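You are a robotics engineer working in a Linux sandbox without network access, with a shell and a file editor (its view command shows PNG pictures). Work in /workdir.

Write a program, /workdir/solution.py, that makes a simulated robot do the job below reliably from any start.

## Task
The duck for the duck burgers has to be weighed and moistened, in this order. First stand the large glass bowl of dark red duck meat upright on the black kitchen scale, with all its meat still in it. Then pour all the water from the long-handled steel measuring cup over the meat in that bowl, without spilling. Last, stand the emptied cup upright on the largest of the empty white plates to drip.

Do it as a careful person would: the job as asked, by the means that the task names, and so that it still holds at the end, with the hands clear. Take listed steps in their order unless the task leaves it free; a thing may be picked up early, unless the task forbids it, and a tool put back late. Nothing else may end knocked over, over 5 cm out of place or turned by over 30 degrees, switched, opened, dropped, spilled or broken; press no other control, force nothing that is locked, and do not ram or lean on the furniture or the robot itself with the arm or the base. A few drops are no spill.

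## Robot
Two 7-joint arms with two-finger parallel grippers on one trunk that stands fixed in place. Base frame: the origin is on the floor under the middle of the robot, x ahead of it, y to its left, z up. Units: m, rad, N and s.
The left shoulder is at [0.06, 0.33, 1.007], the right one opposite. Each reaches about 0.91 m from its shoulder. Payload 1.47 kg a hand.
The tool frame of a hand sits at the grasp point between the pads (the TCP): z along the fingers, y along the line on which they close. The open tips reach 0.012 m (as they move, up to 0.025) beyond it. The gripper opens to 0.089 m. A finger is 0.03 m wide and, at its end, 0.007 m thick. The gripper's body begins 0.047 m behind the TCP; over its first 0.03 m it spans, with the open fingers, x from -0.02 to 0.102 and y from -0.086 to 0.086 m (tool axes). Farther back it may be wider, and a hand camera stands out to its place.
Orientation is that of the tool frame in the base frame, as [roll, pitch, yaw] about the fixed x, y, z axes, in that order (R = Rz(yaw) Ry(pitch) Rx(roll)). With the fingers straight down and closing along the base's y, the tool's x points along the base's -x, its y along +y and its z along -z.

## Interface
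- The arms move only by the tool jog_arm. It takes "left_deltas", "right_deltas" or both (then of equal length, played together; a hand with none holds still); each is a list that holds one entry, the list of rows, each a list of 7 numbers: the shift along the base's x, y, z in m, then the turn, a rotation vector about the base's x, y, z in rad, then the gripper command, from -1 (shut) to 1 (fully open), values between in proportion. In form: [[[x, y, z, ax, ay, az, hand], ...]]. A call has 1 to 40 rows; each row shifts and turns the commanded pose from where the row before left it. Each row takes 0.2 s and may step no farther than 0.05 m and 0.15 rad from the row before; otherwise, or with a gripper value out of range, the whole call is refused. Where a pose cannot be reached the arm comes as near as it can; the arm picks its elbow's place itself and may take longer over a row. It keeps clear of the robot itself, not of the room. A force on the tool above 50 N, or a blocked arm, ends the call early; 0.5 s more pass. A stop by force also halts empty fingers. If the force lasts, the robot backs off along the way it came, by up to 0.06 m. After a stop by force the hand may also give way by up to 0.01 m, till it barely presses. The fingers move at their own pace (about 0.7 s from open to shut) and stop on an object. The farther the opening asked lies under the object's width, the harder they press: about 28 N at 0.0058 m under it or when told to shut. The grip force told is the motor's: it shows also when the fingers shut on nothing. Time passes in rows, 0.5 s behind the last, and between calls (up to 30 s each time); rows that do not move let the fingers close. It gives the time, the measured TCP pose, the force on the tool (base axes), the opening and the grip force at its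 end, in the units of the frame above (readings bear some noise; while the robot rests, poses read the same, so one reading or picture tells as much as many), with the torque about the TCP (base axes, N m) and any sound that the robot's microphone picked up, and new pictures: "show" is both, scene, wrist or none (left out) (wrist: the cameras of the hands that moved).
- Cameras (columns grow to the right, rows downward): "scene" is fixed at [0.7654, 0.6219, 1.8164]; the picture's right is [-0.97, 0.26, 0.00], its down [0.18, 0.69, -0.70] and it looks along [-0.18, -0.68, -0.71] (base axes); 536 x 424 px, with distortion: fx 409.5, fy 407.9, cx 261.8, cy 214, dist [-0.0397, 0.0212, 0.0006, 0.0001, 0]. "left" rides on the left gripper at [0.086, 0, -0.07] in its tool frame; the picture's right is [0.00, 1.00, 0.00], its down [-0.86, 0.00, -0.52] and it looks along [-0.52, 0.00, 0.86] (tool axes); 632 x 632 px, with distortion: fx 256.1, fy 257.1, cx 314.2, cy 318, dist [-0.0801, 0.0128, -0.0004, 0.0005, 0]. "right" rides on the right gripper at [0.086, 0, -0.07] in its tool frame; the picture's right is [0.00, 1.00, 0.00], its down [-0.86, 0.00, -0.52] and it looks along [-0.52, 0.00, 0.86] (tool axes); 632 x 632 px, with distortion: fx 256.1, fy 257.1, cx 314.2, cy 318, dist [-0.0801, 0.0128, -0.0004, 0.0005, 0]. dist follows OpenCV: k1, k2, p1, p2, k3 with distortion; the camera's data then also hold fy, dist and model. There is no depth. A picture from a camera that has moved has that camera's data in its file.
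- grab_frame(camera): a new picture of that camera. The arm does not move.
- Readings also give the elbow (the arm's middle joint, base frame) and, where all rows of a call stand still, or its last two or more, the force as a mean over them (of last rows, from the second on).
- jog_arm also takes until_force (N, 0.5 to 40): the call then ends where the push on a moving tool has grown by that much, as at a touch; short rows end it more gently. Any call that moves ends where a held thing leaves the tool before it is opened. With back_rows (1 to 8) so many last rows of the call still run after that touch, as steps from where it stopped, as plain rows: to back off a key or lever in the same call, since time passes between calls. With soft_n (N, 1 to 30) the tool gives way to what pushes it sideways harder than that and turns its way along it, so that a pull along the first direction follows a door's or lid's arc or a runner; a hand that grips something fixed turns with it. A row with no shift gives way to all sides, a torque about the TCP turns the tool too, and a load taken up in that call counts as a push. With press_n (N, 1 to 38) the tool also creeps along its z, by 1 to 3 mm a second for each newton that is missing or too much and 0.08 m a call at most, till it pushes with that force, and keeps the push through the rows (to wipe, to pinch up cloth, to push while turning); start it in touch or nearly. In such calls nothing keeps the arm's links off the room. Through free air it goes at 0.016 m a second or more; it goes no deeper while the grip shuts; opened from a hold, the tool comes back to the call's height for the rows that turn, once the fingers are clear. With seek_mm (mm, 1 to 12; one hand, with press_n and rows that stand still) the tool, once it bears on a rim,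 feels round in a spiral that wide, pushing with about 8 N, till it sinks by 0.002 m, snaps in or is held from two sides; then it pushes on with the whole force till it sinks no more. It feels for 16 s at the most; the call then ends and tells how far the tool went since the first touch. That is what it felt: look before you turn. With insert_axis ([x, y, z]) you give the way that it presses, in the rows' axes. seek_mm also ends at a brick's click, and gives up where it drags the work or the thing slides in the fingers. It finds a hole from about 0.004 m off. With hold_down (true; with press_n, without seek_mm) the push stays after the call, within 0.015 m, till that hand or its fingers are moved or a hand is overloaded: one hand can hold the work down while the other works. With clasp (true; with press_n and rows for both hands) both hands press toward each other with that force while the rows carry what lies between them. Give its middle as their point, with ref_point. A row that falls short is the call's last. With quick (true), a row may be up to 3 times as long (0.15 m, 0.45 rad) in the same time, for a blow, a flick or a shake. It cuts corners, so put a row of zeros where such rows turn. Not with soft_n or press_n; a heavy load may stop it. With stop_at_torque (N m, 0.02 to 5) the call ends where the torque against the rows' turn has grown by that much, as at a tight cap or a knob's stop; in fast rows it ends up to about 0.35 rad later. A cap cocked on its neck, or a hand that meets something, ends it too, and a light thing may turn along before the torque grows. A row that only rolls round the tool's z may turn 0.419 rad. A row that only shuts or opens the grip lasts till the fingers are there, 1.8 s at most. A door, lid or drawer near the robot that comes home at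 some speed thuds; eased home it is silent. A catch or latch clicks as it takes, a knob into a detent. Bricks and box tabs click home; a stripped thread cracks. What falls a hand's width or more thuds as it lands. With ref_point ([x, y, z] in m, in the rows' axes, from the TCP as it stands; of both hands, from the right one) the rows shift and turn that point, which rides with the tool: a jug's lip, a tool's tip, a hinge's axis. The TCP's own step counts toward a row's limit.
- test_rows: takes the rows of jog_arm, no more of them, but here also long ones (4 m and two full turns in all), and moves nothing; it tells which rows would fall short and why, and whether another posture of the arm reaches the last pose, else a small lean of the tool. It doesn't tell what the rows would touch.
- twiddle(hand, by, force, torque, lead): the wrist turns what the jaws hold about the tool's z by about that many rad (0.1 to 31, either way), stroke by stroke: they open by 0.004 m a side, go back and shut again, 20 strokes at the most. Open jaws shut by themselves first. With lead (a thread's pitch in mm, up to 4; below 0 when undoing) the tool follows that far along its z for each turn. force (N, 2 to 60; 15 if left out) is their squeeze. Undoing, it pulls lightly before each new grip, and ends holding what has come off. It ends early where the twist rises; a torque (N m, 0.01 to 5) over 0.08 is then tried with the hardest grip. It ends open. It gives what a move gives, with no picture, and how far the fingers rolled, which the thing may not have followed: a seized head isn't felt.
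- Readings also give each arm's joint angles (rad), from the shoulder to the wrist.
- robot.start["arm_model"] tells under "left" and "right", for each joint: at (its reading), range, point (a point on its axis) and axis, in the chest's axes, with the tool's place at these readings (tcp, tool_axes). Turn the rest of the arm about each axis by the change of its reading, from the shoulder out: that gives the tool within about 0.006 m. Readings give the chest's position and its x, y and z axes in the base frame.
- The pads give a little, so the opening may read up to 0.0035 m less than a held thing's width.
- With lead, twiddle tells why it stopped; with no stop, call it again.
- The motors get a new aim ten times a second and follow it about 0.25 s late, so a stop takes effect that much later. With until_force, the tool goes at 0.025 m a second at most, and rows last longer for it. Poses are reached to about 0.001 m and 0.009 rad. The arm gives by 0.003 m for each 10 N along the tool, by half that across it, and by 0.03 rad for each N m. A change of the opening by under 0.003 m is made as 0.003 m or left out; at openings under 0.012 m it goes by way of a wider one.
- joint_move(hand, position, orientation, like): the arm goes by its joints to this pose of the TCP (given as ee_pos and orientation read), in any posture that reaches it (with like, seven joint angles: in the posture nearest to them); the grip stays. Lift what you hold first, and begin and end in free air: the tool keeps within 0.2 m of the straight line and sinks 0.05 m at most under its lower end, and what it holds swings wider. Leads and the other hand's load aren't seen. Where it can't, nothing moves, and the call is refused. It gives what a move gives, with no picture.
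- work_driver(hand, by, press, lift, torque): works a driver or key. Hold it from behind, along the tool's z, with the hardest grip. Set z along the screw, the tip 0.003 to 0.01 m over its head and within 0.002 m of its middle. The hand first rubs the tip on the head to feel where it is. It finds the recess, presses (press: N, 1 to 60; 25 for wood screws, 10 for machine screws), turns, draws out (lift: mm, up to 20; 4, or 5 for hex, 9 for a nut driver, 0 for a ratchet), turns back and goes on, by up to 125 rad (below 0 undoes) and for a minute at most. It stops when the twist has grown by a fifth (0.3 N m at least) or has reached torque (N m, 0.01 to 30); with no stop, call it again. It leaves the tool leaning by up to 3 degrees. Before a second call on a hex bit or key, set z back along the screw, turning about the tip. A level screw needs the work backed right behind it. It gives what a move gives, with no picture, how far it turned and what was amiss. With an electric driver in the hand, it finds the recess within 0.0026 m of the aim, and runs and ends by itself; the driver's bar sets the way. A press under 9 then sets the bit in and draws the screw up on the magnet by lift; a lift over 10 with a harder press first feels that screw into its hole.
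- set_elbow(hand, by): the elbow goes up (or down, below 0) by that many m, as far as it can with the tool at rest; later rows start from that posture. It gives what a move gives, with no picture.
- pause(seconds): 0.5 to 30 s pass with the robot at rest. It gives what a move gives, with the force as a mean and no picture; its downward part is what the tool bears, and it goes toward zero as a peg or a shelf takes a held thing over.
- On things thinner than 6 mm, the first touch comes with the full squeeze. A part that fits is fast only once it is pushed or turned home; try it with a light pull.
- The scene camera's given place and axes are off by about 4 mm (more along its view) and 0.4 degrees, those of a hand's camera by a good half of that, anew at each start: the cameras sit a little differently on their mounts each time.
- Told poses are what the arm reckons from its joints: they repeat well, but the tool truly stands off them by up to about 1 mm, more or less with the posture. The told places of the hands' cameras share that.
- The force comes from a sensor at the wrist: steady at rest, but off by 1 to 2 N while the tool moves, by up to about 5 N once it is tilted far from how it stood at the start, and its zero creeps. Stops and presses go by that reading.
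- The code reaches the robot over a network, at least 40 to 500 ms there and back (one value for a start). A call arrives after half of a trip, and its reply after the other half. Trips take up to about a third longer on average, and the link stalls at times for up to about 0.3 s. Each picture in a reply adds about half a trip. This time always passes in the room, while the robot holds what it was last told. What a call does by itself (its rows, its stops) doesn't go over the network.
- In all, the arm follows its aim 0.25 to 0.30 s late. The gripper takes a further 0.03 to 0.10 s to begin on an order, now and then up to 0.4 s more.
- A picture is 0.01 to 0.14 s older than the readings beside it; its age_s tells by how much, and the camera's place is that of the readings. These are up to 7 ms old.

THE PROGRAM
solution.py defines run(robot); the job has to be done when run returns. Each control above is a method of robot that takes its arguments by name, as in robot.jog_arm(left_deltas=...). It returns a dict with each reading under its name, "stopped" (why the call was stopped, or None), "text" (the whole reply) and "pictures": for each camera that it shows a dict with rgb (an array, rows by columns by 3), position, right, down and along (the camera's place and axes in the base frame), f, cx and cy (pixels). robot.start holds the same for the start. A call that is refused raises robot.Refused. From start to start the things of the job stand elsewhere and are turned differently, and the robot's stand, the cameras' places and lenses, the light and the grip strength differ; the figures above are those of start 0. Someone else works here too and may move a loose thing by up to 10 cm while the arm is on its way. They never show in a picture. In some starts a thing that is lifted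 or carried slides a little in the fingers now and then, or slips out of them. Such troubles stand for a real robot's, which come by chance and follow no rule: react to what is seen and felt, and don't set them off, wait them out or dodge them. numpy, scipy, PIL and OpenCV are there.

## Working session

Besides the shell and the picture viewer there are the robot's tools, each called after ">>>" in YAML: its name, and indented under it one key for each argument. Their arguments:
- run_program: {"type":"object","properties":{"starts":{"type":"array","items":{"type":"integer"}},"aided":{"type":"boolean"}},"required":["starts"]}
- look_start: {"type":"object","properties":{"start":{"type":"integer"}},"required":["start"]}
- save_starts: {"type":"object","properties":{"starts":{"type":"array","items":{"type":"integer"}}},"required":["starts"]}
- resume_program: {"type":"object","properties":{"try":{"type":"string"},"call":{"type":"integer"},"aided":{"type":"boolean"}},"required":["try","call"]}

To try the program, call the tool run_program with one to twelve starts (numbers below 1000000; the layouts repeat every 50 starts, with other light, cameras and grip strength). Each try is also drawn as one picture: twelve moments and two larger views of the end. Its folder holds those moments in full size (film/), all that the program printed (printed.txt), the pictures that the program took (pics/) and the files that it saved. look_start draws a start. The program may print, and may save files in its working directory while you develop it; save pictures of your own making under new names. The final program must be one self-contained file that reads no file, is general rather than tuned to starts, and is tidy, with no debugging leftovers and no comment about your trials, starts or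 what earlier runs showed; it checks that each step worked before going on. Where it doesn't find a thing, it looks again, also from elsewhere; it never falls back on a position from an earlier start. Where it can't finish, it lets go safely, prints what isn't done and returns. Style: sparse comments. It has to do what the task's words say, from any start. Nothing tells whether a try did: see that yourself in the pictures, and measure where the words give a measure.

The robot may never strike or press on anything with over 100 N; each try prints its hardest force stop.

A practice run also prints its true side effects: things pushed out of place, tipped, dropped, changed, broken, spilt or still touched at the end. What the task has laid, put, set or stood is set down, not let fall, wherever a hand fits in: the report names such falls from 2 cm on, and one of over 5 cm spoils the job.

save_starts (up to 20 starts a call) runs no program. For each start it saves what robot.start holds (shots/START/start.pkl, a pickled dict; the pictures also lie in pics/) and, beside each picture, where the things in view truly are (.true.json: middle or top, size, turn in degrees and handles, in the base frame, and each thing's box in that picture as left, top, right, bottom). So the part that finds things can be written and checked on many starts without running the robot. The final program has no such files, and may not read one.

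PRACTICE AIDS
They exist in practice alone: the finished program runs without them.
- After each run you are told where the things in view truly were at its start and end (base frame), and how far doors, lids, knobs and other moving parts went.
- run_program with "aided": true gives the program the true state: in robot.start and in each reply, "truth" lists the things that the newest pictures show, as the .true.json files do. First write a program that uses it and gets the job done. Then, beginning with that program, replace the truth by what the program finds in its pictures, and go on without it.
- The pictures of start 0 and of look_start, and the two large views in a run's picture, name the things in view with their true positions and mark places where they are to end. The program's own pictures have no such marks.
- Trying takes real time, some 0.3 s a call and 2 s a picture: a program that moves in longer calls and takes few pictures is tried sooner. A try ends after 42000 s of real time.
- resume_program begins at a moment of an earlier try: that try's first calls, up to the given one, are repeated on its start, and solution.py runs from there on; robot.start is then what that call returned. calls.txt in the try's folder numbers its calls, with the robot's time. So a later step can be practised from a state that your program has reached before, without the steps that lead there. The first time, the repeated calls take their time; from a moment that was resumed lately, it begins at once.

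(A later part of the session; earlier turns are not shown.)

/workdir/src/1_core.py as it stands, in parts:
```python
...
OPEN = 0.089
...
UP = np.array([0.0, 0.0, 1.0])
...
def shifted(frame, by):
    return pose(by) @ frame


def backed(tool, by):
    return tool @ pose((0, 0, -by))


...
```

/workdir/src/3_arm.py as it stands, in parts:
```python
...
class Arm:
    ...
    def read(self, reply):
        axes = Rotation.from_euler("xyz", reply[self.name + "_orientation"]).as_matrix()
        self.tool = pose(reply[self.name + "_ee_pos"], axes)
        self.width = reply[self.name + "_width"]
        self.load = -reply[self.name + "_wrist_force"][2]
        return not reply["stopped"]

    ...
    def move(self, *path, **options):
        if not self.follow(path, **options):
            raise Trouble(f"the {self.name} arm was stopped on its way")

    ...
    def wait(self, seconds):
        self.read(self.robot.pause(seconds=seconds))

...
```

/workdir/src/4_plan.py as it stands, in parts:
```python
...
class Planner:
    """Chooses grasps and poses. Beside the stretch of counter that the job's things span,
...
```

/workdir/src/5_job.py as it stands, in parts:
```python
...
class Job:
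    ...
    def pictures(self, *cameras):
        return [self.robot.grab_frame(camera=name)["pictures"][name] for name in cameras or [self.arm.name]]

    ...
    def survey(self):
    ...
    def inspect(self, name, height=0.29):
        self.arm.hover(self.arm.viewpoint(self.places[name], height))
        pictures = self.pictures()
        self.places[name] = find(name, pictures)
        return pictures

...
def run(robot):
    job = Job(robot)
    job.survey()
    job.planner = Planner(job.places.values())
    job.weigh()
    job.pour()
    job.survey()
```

```bash
cd /workdir && cat src/4_plan.py && cat src/5_job.py
```

```text
# Planning. Shapes are rows of balls: x, y, z, radius.

CupPlan = namedtuple("CupPlan", "cost arm grasp lip toward")
POUR_TILTS = rad(np.arange(0, 111, 10))

FINGERS = np.array([(x, side * y, z, r) for side in (-1, 1) for x, y, z, r in (
    (-0.009, 0.044, 0.009, 0.008), (0.009, 0.044, 0.009, 0.008),
    (0, 0.052, -0.02, 0.015), (0, 0.067, -0.047, 0.019))])
HAND = np.array([
    (0, -0.05, -0.075, 0.024), (0, 0.05, -0.075, 0.024), (0, 0, -0.075, 0.03),
    (-0.015, 0, -0.1, 0.04), (0, 0, -0.14, 0.048), (0, 0, -0.19, 0.045), (0, 0, -0.245, 0.055),
    (0.05, 0, -0.09, 0.018), (0.086, 0, -0.08, 0.026)])
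CUP = np.vstack([
    np.c_[np.vstack([circle(CUP_RADIUS, h, 16) for h in (0, CUP_HEIGHT)]), np.full(32, 0.002)],
    [(x, 0, CUP_HEIGHT, HANDLE_WIDTH / 2) for x in np.linspace(0.05, HANDLE_END - 0.005, 5)]])


def placed(frame, balls):
    return np.c_[apply(frame, balls[:, :3]), balls[:, 3]]


def hand_balls(arm, tool):
    """The hand behind its fingers, with the wrist on the shoulder's side or below."""
    back, along = backed(tool, WRIST_BACK)[:3, 3], tool[:3, 2]
    sides = [v - (v @ along) * along for v in (arm.shoulder - back, -UP)]
    wrists = [(*(back + WRIST_SIDE * v / (norm(v) + 1e-9)), 0.045) for v in sides]
    return np.vstack([placed(tool, HAND), wrists])


def penalty(value, easy, limit):
    """Nothing on the easy side, 1 at the limit and prohibitive beyond it."""
    share = max((value - easy) / (limit - easy), 0.0)
    return share ** 2 + (100 if share > 1 else 0)


class Planner:
    """Chooses grasps and poses. Beside the stretch of counter that the job's things span,
    anything up to a bottle's height may stand, so the hands keep out of there."""

    def __init__(self, things):
        places = np.array([thing[:2, 3] for thing in things])
        self.right, self.left = places[:, 1].min() - 0.2, places[:, 1].max() + 0.13
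        self.front = places[:, 0].min() - 0.12

    def cost(self, arm, tool, grip=None, bowl=None):
        hand = hand_balls(arm, tool)
        balls = np.vstack([hand, placed(tool, FINGERS)])
        stretch = arm.stretch(tool)
        cost = penalty(stretch, 0.59, STRETCHED) + penalty(stretch, 0.25, FOLDED)
        cost += penalty(abs(wrap(azimuth(tool[:3, 2]) - arm.bearing(tool))), 0, rad(75))
        cost += penalty(np.min(hand[4:, 2] - hand[4:, 3]) - COUNTER - LOW_CLUTTER, 0.025, 0.005)
        if bowl is not None:
            out = np.maximum(norm(balls[:, :2] - bowl[:2, 3], axis=1) - BOWL_RADIUS, 0)
            over = np.maximum(balls[:, 2] - bowl[2, 3] - BOWL_HEIGHT, 0)
            cost += penalty(np.min(np.hypot(out, over) - balls[:, 3]), 0.03, 0.004)
        if grip is not None:
            balls = np.vstack([balls, placed(tool @ grip, CUP)])
        x, y, z, radius = balls.T
        gap = np.max([np.minimum(self.left - y, y - self.right), self.front - x,
                      z - COUNTER - TALL_CLUTTER], axis=0) - radius
        return cost + penalty(gap.min(), 0.05, 0.01)

    def standing(self, arm, grip, place, bowl=None):
        """Cost and tool pose for standing a held thing upright at a place."""
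        straight = arm.bearing(place) - azimuth(inv(grip)[:3, 2])
        tools = [upright(*place[:3, 3], straight + aside) @ inv(grip)
                 for aside in rad([0, -10, 10, -25, 25])]
        return min(((self.cost(arm, shifted(tool, 0.015 * UP), bowl=bowl), tool) for tool in tools),
                   key=lambda option: option[0])

    def on_plate(self, arm, grip, plate, bowl):
        options = []
        for short in (0.0, 0.008, 0.016):
            place = shifted(plate, PLATE_WELL * UP - short * heading(arm.bearing(plate)))
            cost, tool = self.standing(arm, grip, place, bowl)
            options.append((cost + 35 * short, tool))
        return min(options, key=lambda option: option[0])

    def bowl_grasp(self, arms, bowl, meat, pan):
        """Arm and pose for pinching the bowl's wall where no meat lies against it."""
        options = []
        for arm, at, lean in product(arms, rad(np.arange(0, 360, 5)), rad([-50, -42, 42, 50])):
            out = heading(at)
            across = out * np.cos(BOWL_FLARE) - UP * np.sin(BOWL_FLARE)
            downhill = -UP * np.cos(BOWL_FLARE) - out * np.sin(BOWL_FLARE)
            z = downhill * np.cos(lean) + np.cross(UP, out) * np.sin(lean)
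            y = across * np.sign(np.cross(across, z)[2])
            point = bowl[:3, 3] + BOWL_HEIGHT * UP + (BOWL_RADIUS - 0.001) * out + 0.005 * downhill
            tool = pose(point - 0.004 * np.sign(lean) * np.cross(UP, out),
                        np.column_stack([np.cross(y, z), y, z]))
            if arm.stretch(tool) > STRETCHED:
                continue
            cost = self.cost(arm, shifted(tool, 0.02 * UP)) + 2 * (abs(lean) - rad(42))
            if cost < 100:
                finger = bowl[:2, 3] + 0.054 * out[:2]
                gap = np.min(norm(meat - finger, axis=1), initial=0.03)
                cost += 4 * (1 - gap / 0.03) ** 2 + self.standing(arm, inv(tool) @ bowl, pan)[0]
                cost -= 0.3 * np.cos(at - azimuth(pan[:3, 3] - bowl[:3, 3]))
                options.append((cost, arm, tool))
        cost, arm, tool = min(options, key=lambda option: option[0], default=(100, None, None))
        if cost >= 100:
            raise Trouble("the bowl is out of reach")
        return arm, tool

    @staticmethod
    def pouring(grip, bowl, lip, toward, tilt):
        """Tool pose with the cup tilted over its lip, as low over the bowl's middle as is safe."""
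        cup = pose(axes=turn(tilt * np.cross(UP, heading(lip))))
        cup = pose(axes=turn((toward - azimuth((cup @ inv(grip))[:3, 2])) * UP)) @ cup
        cup = shifted(cup, -apply(cup, CUP_RADIUS * heading(lip) + CUP_HEIGHT * UP))
        tool = cup @ inv(grip)
        x, y, z, radius = np.vstack([placed(cup, CUP), placed(tool, FINGERS), placed(tool, HAND)]).T
        out = np.hypot(x, y) - BOWL_RADIUS
        dip = np.maximum(out - radius - 0.015, 0) + np.clip(-out - radius - 0.015, 0, 0.012)
        lift = np.max(radius - z - dip) + 0.014
        return shifted(tool, bowl[:3, 3] + (BOWL_HEIGHT + lift) * UP)

    def pours(self, arm, grip, bowl):
        """Cost, lip and tool azimuth of each way to pour."""
        ahead = azimuth(inv(grip)[:3, 2])
        for side, aside in product(rad([-62, -45, 45, 62]), rad([-30, -15, 0, 15, 30, 45])):
            lip, toward = ahead + side, arm.bearing(bowl) + aside
            tools = [self.pouring(grip, bowl, lip, toward, tilt) for tilt in rad([0, 25, 45, 65, 90, 110])]
            fall = np.mean([tool[2, 3] for tool in tools[2:]]) - bowl[2, 3] - BOWL_HEIGHT
            yield max(self.cost(arm, tool, grip) for tool in tools) + 25 * fall, lip, toward

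    def cup_plans(self, arms, cup, bowl, plate, full):
        """Grasps round the cup's body, with its handle ahead of the fingers or under the palm."""
        styles = [*product((0, -18, 18, -35, 35, -50, 50), (44, 50, 55), [0.008]),
                  *product((180, -164, 164, -148, 148), (43, 47), [0.004])]
        grasps = []
        for arm, (handle, lean, depth) in product(arms, styles):
            axes = tool_axes(azimuth(cup[:3, 0]) - rad(handle), rad(lean))
            tool = pose(cup[:3, 3] + (CUP_HEIGHT - depth) * UP, axes)
            cost = max(self.cost(arm, backed(tool, by), bowl=bowl) for by in (0, 0.035, 0.07))
            if cost < 100:
                cost += min(self.on_plate(arm, inv(tool) @ cup, plate, bowl)[0], 20 if full else 100)
                grasps.append((cost + 0.3 * (abs(handle) >= 50), arm, tool))
        plans = []
        for cost, arm, tool in grasps:
            extra, lip, toward = min(self.pours(arm, inv(tool) @ cup, bowl)) if full else (0, 0, 0)
            plans.append(CupPlan(cost + extra, arm, tool, lip, toward))
        return sorted((plan for plan in plans if plan.cost < 100), key=lambda plan: plan.cost)


# The job

class Job:
    def __init__(self, robot):
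        self.robot = robot
        self.arms = [Arm(robot, "right"), Arm(robot, "left")]
        self.places = {}
        self.grip = None

    def pictures(self, *cameras):
        return [self.robot.grab_frame(camera=name)["pictures"][name] for name in cameras or [self.arm.name]]

    def use(self, arm):
        for other in self.arms:
            if other is not arm:
                other.park()
        self.arm = arm

    def survey(self):
        arm = self.arm
        self.use(arm)
        arm.rise(COUNTER + TALL_CLUTTER + 0.08)
        arm.swing(pose(arm.shoulder + (0.4, -0.24 * arm.side, 0.3), tool_axes(rad(-15) * arm.side, rad(50))))
        pictures = self.pictures("right", "left", "scene")
        for name in ("bowl", "scale", "cup", "plate"):
            self.places[name] = find(name, pictures)

    def inspect(self, name, height=0.29):
        self.arm.hover(self.arm.viewpoint(self.places[name], height))
        pictures = self.pictures()
        self.places[name] = find(name, pictures)
        return pictures

    def approach(self, name, grasp):
        arm = self.arm
        hold = inv(self.places[name]) @ grasp
        arm.move(shifted(backed(grasp, 0.05), 0.015 * UP))
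        arm.raise_elbow()
        for final in (False, True):
            before, now = self.places[name], find(name, self.pictures())
            self.places[name] = now
            if apart(before, now) > 0.008:
                print("MOVED", name, final)
                arm.move(shifted(backed(grasp, 0.05), 0.015 * UP))
                return False
            if not final:
                arm.move(backed(now @ hold, 0.035), now @ hold, speed=0.03, until_force=6)
        return True

    def lift(self, name, opening):
        arm = self.arm
        arm.wait(0.5)
        free = arm.load
        arm.set_opening(opening)
        self.grip = inv(arm.tool) @ self.places[name]
        arm.move(shifted(arm.tool, 0.018 * UP), speed=0.025)
        arm.wait(0.5)
        print("weight", name, arm.load - free, arm.width)
        self.pictures()

    def set_down(self, tool, opening):
        arm = self.arm
        arm.move(shifted(tool, 0.018 * UP), speed=0.06)
        self.pictures()
        arm.follow([shifted(tool, -0.008 * UP)], speed=0.008, until_force=3.5)
        arm.set_opening(opening)
        arm.move(backed(arm.tool, 0.035), shifted(backed(arm.tool, 0.06), 0.02 * UP), speed=0.05)

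    def weigh(self):
        while True:
            pictures = self.inspect("bowl")
            arm, grasp = self.planner.bowl_grasp(self.arms[:1], self.places["bowl"], meat_points(pictures), self.places["scale"])
            arm.opening = 0.03
            if self.approach("bowl", grasp):
                break
        self.lift("bowl", 0)
        arm.rise(grasp[2, 3] + 0.08)
        tool = self.planner.standing(arm, self.grip, self.places["scale"])[1]
        arm.move(arm.within_reach(shifted(tool, 0.062 * UP)))
        self.places["scale"] = find("scale", self.pictures("right", "left", "scene"))
        self.set_down(self.planner.standing(arm, self.grip, self.places["scale"])[1], 0.03)
        arm.opening = OPEN
        self.inspect("bowl")

    def pour(self):
        places = self.places
        while True:
            pictures = self.inspect("cup")
            places["plate"] = find("plate", pictures)
            plan = self.planner.cup_plans(self.arms, places["cup"], places["bowl"], places["plate"], True)[0]
            arm = plan.arm
            print("plan", arm.name, plan.cost, np.degrees([azimuth(plan.grasp[:3, 2]), plan.lip, plan.toward]))
            self.use(arm)
            arm.hover(shifted(backed(plan.grasp, 0.05), 0.1 * UP))
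            if self.approach("cup", plan.grasp):
                break
        self.lift("cup", 0.06)
        path = [self.planner.pouring(self.grip, places["bowl"], plan.lip, plan.toward, t) for t in POUR_TILTS]
        print("can", arm.can_follow([shifted(arm.tool, 0.09 * UP), *path]))
        arm.rise(path[0][2, 3] + 0.005)
        self.pictures()
        arm.move(shifted(path[0], 0.005 * UP), speed=0.07)
        self.pictures("right", "left", "scene")
        for a, b, spin in ((0, 3, 0.25), (3, 6, 0.14), (6, 9, 0.14), (9, 12, 0.18)):
            arm.move(*path[a:b], spin=spin)
            self.pictures()
        arm.wait(2)
        arm.move(*path[::-1], spin=0.45)
        tool = self.planner.on_plate(arm, self.grip, places["plate"], places["bowl"])[1]
        places["plate"] = find("plate", self.pictures())
        arm.move(arm.within_reach(shifted(tool, (arm.tool[2, 3] - tool[2, 3]) * UP)))
        places["plate"] = find("plate", self.pictures("right", "left", "scene"))
        self.set_down(self.planner.on_plate(arm, self.grip, places["plate"], places["bowl"])[1], OPEN)
        self.inspect("cup")


def run(robot):
    job = Job(robot)
    job.survey()
    job.planner = Planner(job.places.values())
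    job.weigh()
    job.pour()
    job.survey()
```

```bash
cd /workdir && cat dev/aided.py dev/log_tail.py dev/cam.py dev/tab.py dev/mont.py dev/mm.py; ls runs; cat runs/008_start8/printed.txt | cut -c1-260
```

```text
def find(name,pictures,near=None): return _true_pose(name,_TRUTH[name])
def meat_points(pictures):
    b=_TRUTH['bowl'];e=circle(1,0,30)*[.034,.018,0]
    return apply(upright(*b['centre'],rad(b['yaw'])),np.vstack([e+[0,k*.034,0] for k in(-1,0,1)]))[:,:2]


import pickle, traceback
_NAMES={'bowl':'large glass bowl','scale':'kitchen scale pan','cup':'measuring cup','plate':'side plate'}
_TRUTH={}
def _true_pose(name,t):
    c=np.array(t.get('centre',t.get('top')))
    if name=='cup':
        y=rad(t['yaw']);return upright(*(c-.0435*heading(y)-.026*UP),y)
    if name=='bowl': return upright(*(c-.038*UP))
    if name=='plate': return upright(c[0],c[1],COUNTER)
    return upright(*c)
class _Spy:
    def __init__(s,robot):
        s.robot=robot;s.start=robot.start;s.Refused=robot.Refused;s.meta=[];s.n=0;s.last=robot.start;s.shown={};s.note(robot.start)
    def note(s,r):
        for t in r.get('truth',[]):
            for k,v in _NAMES.items():
                if t['name']==v: _TRUTH[k]=t
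    def __getattr__(s,m):
        def call(**k):
            s.n+=1
            r=getattr(s.robot,m)(**k);s.note(r)
            if m=='grab_frame':
                tag='/'.join(f.name for f in traceback.extract_stack()[-6:-2] if f.name not in('run','_run','<module>'))
                s.meta.append(dict(tag=tag,camera=k['camera'],truth=dict(_TRUTH),state={a:b for a,b in s.last.items() if a not in('pictures','text','truth','arm_model')}))
                print('  pic',len(s.meta)-1,k['camera'],tag)
            elif m=='test_rows': print('  test',r['text'])
            else:
                s.last=r;a=k.get('hand') or ('left' if 'left_deltas' in k else 'right' if 'right_deltas' in k else s.a);s.a=a
                o=f"  {r['time']} {m[:5]} {a[0]} p{np.round(r[a+'_ee_pos'],3).tolist()} q{np.round(r[a+'_joint angles'],1).tolist()} e{r[a+'_elbow'][2]:.2f} w{r[a+'_width']} g{r[a+'_grasp_force']} f{r[a+'_wrist_force']}".replace(', ',' ')
                T=pose(r[a+'_ee_pos'],Rotation.from_euler('xyz',r[a+'_orientation']).as_matrix())
                for n,t in _TRUTH.items():
                    v=(t.get('centre',t.get('top'))[:2 if n=='plate' else 3],t.get('tilt') or 0)
                    if s.shown.get(n)!=v:
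                        s.shown[n]=v;o+=f" |{n}{v[0]} t{v[1]}".replace(', ',' ')
                        if r[a+'_grasp_force']>5: o+=f" in{(apply(inv(T),t.get('centre',t.get('top')))*1000).round().astype(int).tolist()}"
                if r['stopped']: o+=' STOP '+r['stopped'][:110]
                o+=''.join(f' {x}={r[x]}' for x in r if 'sound' in x or 'hear' in x or 'short' in x)
                print(o)
            return r
        return call
_run=run
def run(robot):
    spy=_Spy(robot)
    try: _run(spy)
    except Trouble as e: print('TROUBLE',e);print(spy.last['text']);[spy.grab_frame(camera=c) for c in('left','right','scene')]
    finally:
        pickle.dump(spy.meta,open('meta.pkl','wb'));print(' '*2000)
import json,cv2,numpy as np
def loadpic(path):
    d=json.load(open(path.replace('.png','.json')))
    for k in('position','right','down','along','dist'): d[k]=np.array(d[k],float)
    d['rgb']=cv2.imread(path)[:,:,::-1].copy();return d
def project(c,P):
    d=np.asarray(P)-c['position'];z=d@c['along'];x=d@c['right']/z;y=d@c['down']/z
    k1,k2,p1,p2,k3=c['dist'];r2=x*x+y*y;g=1+r2*(k1+r2*(k2+r2*k3))
    return np.stack([c['cx']+c['f']*(x*g+2*p1*x*y+p2*(r2+2*x*x)),c['cy']+c['fy']*(y*g+p1*(r2+2*y*y)+2*p2*x*y)],-1)
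def ortho(c,mid,half,res):
    g=np.arange(half,-half,-res)
    X,Y=np.meshgrid(mid[0]+g,mid[1]+g,indexing='ij')
    uv=project(c,np.dstack([X,Y,0*X+mid[2]])).astype(np.float32)
    return cv2.remap(c['rgb'],uv[...,0],uv[...,1],cv2.INTER_CUBIC)
import json,glob,pickle,os
import numpy as np
def truth(s):
    th={}
    for f in glob.glob(f'/workdir/shots/{s}/pics/*.true.json'):
        for t in json.load(open(f))['things']: th[t['name']]=t
    return th
def P(t): return np.array(t.get('centre',t.get('top')))
if __name__=='__main__':
  allt={}
  for s in sorted(int(x) for x in os.listdir('shots')):
    th=truth(s)
    sc=P(th['kitchen scale pan'])
    b=P(th['large glass bowl']);c=th['measuring cup'];p=P(th['side plate'])
    y=np.radians(c['yaw']); cc=P(c)[:2]-0.0435*np.array([np.cos(y),np.sin(y)])
    print(s,'scale',sc[:2],th['kitchen scale pan']['yaw'],'bowl',b[:2],th['large glass bowl']['yaw'],'dist',np.hypot(b[0]-.06,b[1]+.33).round(3),'cup',cc.round(3),c['yaw'],'plate',p[:2],' rel b',(b-sc)[:2].round(3),'c',(cc-sc[:2]).round(3),'p',(p-sc)[:2].round(3))
    for n,t in th.items(): allt.setdefault(n,[]).append(((P(t)-[sc[0]-.617,sc[1]-.215,0]).round(3),t.get('size'),t.get('foot_top_z')))
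  for n,v in allt.items(): print(n,len(v),v[0],v[-1])
import sys,pickle,numpy as np,cv2
def load(s): return pickle.load(open(f'/workdir/shots/{s}/start.pkl','rb'))
def mont(ims,cols,path,scale=1):
    h=max(i.shape[0] for i in ims);w=max(i.shape[1] for i in ims)
    rows=(len(ims)+cols-1)//cols
    M=np.zeros((rows*h,cols*w,3),np.uint8)
    for k,i in enumerate(ims):
        if i.ndim==2: i=np.dstack([i]*3)
        M[k//cols*h:k//cols*h+i.shape[0],k%cols*w:k%cols*w+i.shape[1]]=i
    if scale!=1: M=cv2.resize(M,None,fx=scale,fy=scale,interpolation=cv2.INTER_AREA if scale<1 else cv2.INTER_CUBIC)
    cv2.imwrite(path,M[:,:,::-1])
if __name__=='__main__':
    ims=[]
    for s in sys.argv[2:]:
        i=load(s)['pictures'][sys.argv[1]]['rgb'].copy()
        cv2.putText(i,s,(5,25),0,0.8,(255,255,0),2);ims.append(i)
    mont(ims,3,'/tmp/m.png')
import sys,cv2
sys.path.insert(0,'/workdir/dev')
from mont import mont
cols=int(sys.argv[1]);sc=float(sys.argv[2])
ims=[]
for f in sys.argv[3:]:
    i=cv2.imread(f)[:,:,::-1].copy();cv2.putText(i,'/'.join(f.split('/')[-3:]).replace('/pics','').replace('/film',''),(5,18),0,0.55,(255,255,0),1);ims.append(i)
mont(ims,cols,'/tmp/m.png',sc)
004_start1
005_start0
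005_start1
005_start3
006_start0
007_start31
008_start1
008_start2
008_start4
008_start8
  4.4 joint l p[0.4 0.5 1.337] q[-2.3 -0.8 0.5 1.7 1.5 2.2 -1.4] e1.25 w0.0887 g0.0 f[-1.2 0.6 0.5] |bowl[0.941 -0.257 0.968] t0 |scale[0.617 0.215 0.948] t0 |cup[0.572 -0.006 0.956] t0 |plate[0.85 0.06] t0
  5.6 jog_a r p[0.356 -0.599 1.23] q[-0.7 -0.1 -0.0 1.4 -0.0 1.9 2.4] e1.30 w0.0887 g0.0 f[-0.2 -0.3 -0.1]
  8.6 joint r p[0.46 -0.09 1.307] q[0.4 -0.5 0.2 1.9 -0.2 0.9 0.4] e1.29 w0.0887 g0.1 f[-0.3 1.1 1.9]
  pic 0 right survey
  pic 1 left survey
  pic 2 scene survey
  13.7 jog_a r p[0.847 -0.265 1.109] q[0.1 0.6 -0.1 1.3 0.1 0.4 -0.0] e1.23 w0.0887 g0.1 f[-0.7 1.1 1.6]
  pic 3 right weigh/inspect
  16.2 jog_a r p[0.873 -0.322 1.045] q[0.2 0.7 -0.3 1.3 0.2 0.3 0.5] e1.20 w0.0301 g0.1 f[-0.7 1.5 1.5]
  17.1 set_e r p[0.873 -0.321 1.046] q[0.2 0.7 -0.3 1.3 0.2 0.3 0.5] e1.20 w0.0301 g0.1 f[-0.8 1.6 1.7]
  pic 4 right weigh/approach
  20.9 jog_a r p[0.912 -0.324 1.0] q[0.1 0.9 -0.2 1.0 0.2 0.3 0.5] e1.14 w0.0301 g0.0 f[-0.8 1.8 1.5]
  pic 5 right weigh/approach
  22.2 pause r p[0.912 -0.324 1.0] q[0.1 0.9 -0.2 1.0 0.2 0.3 0.5] e1.14 w0.0301 g0.1 f[-0.8 1.7 1.7]
  23.6 jog_a r p[0.912 -0.324 1.0] q[0.2 0.9 -0.2 1.0 0.2 0.3 0.5] e1.14 w0.0077 g27.8 f[0.8 0.9 1.6] |bowl[0.94 -0.256 0.968] t0 in[-41, -58, 38]
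  25.2 jog_a r p[0.912 -0.324 1.018] q[0.1 0.9 -0.2 1.0 0.2 0.3 0.5] e1.15 w0.0077 g27.6 f[-0.8 2.1 -3.3] |bowl[0.938 -0.257 0.982] t3 in[-44, -55, 39]
  26.3 pause r p[0.912 -0.324 1.018] q[0.2 0.9 -0.2 1.0 0.2 0.3 0.5] e1.15 w0.0077 g28.3 f[-0.7 2.0 -3.3]
weight bowl 5.0 0.0077
  pic 6 right weigh/lift
  28.0 jog_a r p[0.902 -0.324 1.082] q[0.2 0.8 -0.2 1.0 0.2 0.4 0.5] e1.17 w0.0 g22.8 f[-0.5 1.9 1.7] |bowl[0.915 -0.306 0.968] t0 in[-84, 19, 78] STOP stopped in row 5 (right hand): the held thing left the tool; the commanded pose is now the measured one
TROUBLE the right arm was stopped on its way
time: 28.0
left_ee_pos: [0.4001, 0.5001, 1.3369]
left_orientation: [3.141, -0.956, -0.353]
left_wrist_force: [-0.8, 0.9, 0.4]
left_ft_torque: [-0.07, -0.02, -0.07]
left_width: 0.0887
left_grasp_force: 0.0
left_joint angles: [-2.335, -0.756, 0.532, 1.749, 1.536, 2.246, -1.426]
left_elbow: [0.1958, 0.2269, 1.2509]
right_ee_pos: [0.9023, -0.324, 1.0819]
right_orientation: [-2.625, -0.808, -0.738]
right_wrist_force: [-0.5, 1.9, 1.7]
right_ft_torque: [-0.18, 0.15, -0.2]
right_width: 0.0
right_grasp_force: 22.8
right_joint angles: [0.154, 0.824, -0.244, 0.983, 0.15, 0.429, 0.483]
right_elbow: [0.309, -0.305, 1.1689]
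right joints allow a turn about the tool's z of: [2.793, -4.014]
chest position: [0.0001, 0.0001, 1.007]
chest axes: [[1.0, 0.0, 0.0], [0.0, 1.0, 0.0], [0.0, 0.0, 1.0]]
stopped in row 5 (right hand): the held thing left the tool; the commanded pose is now the measured one
  pic 7 left _run_module_as_main/_run_code
  pic 8 right _run_module_as_main/_run_code
  pic 9 scene _run_module_as_main/_run_code
                                                                                                                                                                                                                                                                    
```

```bash
cd /workdir && ls runs/008_start8 runs/008_start8/pics runs/008_start8/film; cat runs/008_start8/calls.txt | cut -c1-220; python3 dev/mm.py 3 0.8 $(ls runs/008_start8/pics/*right.png | tail -5) $(ls runs/008_start8/pics/*scene.png | tail -1)
```

```text
runs/008_start8:
calls.txt
film
film.png
meta.pkl
pics
printed.txt
solution.py

runs/008_start8/film:
00_0s.png
01_6s.png
02_6s.png
03_9s.png
04_16s.png
05_16s.png
06_22s.png
07_22s.png
08_28s.png
09_28s.png
10_28s.png
11_28s.png

runs/008_start8/pics:
000_left.json
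000_left.png
000_right.json
000_right.png
000_scene.json
000_scene.png
005_right.json
005_right.png
006_left.json
006_left.png
007_scene.json
007_scene.png
009_right.json
009_right.png
013_right.json
013_right.png
015_right.json
015_right.png
021_right.json
021_right.png
024_left.json
024_left.png
025_right.json
025_right.png
026_scene.json
026_scene.png
1 4.4 s joint_move
2 5.6 s jog_arm
3 8.6 s joint_move
4 8.7 s grab_frame
5 8.9 s grab_frame
6 9.0 s grab_frame
7 13.7 s jog_arm
8 13.8 s grab_frame
9 16.2 s jog_arm
10 17.1 s set_elbow
11 17.2 s grab_frame
12 20.9 s jog_arm
13 21.0 s grab_frame
14 22.2 s pause
15 23.6 s jog_arm
16 25.2 s jog_arm
17 26.3 s pause
18 26.4 s grab_frame
19 28.0 s jog_arm
20 28.1 s grab_frame
21 28.2 s grab_frame
22 28.4 s grab_frame
```

View /tmp/m.png

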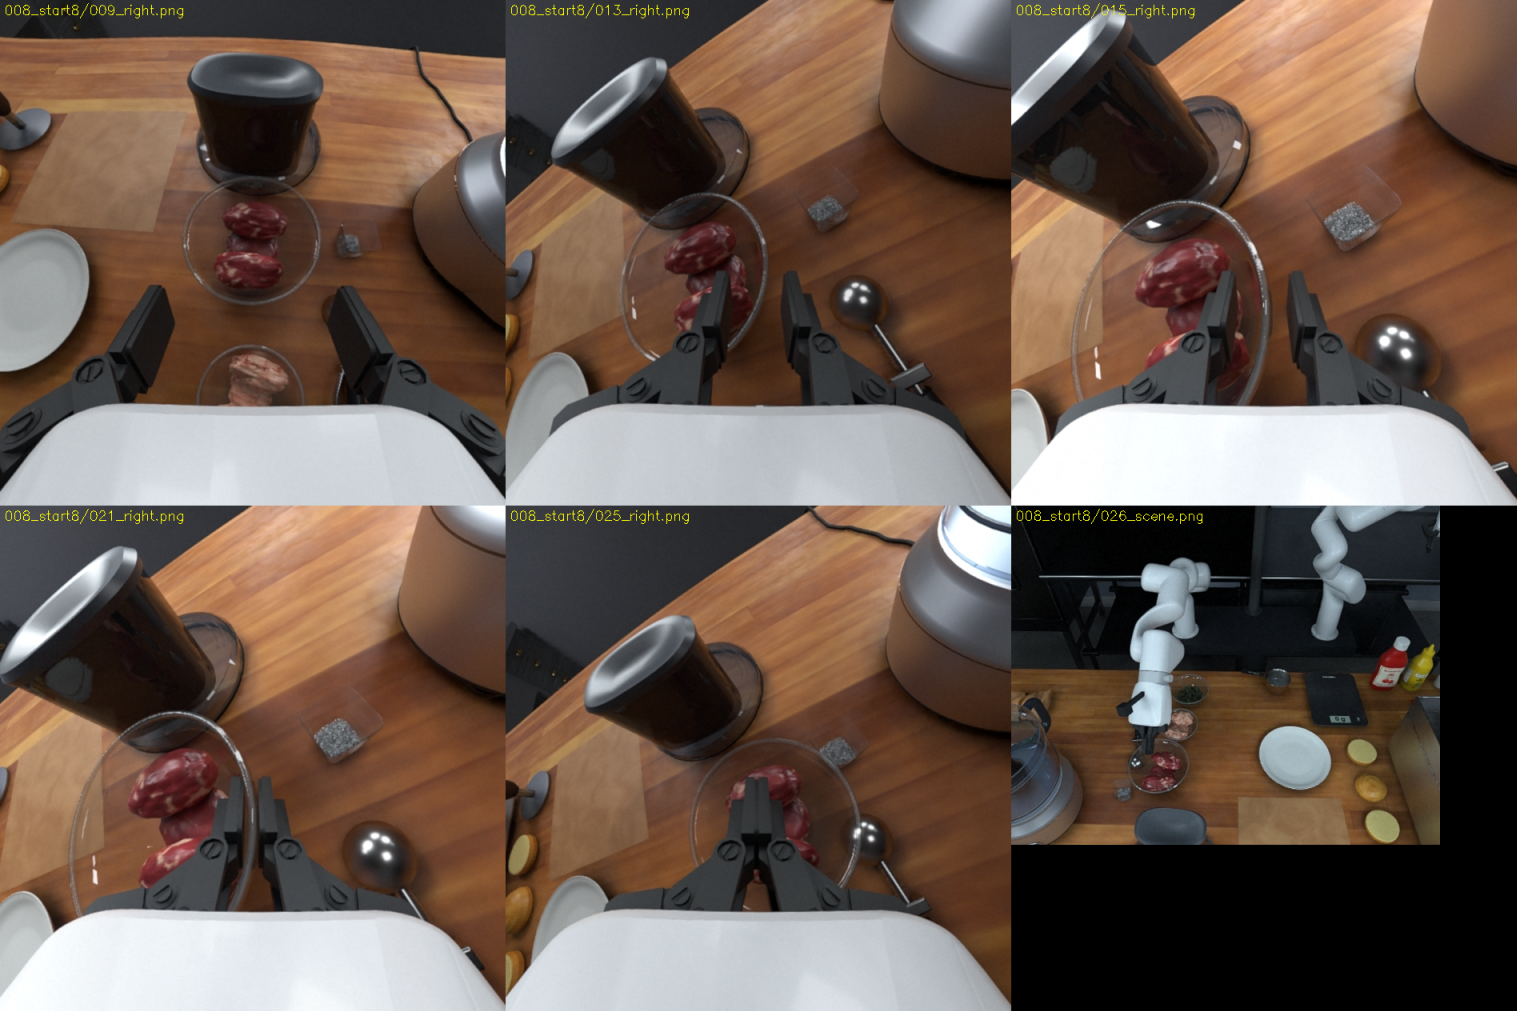

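```bash
cd /workdir && python3 - <<'E'
s=open('src/5_job.py').read()
s=s[:s.index('def run(robot):')]+'''def run(robot):
    job = Job(robot)
    job.survey()
    job.planner = Planner(job.places.values())
    for step in (job.weigh, job.pour):
        for attempt in range(3):
            try:
                step()
                break
            except Trouble as trouble:
                print("RETRY", trouble)
                job.pictures("right", "left", "scene")
                job.arm.wait(1)
                if job.arm.width > 0.003 and job.arm.width - job.arm.opening > 0.003:
                    raise
                job.arm.move(shifted(backed(job.arm.tool, 0.03), 0.02 * UP))
                job.arm.opening = OPEN
    job.survey()
'''
s=s.replace('''OPEN)
        self.inspect("cup")''','''OPEN)
        places["cup"] = places["plate"]
        self.inspect("cup")''').replace('''        arm.opening = OPEN
        self.inspect("bowl")''','''        arm.opening = OPEN
        self.places["bowl"] = self.places["scale"]
        self.inspect("bowl")''')
open('src/5_job.py','w').write(s)
E
cat src/1_core.py dev/aided.py src/3_arm.py src/4_plan.py src/5_job.py dev/log_tail.py > solution.py
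```

```text
(no output)
```

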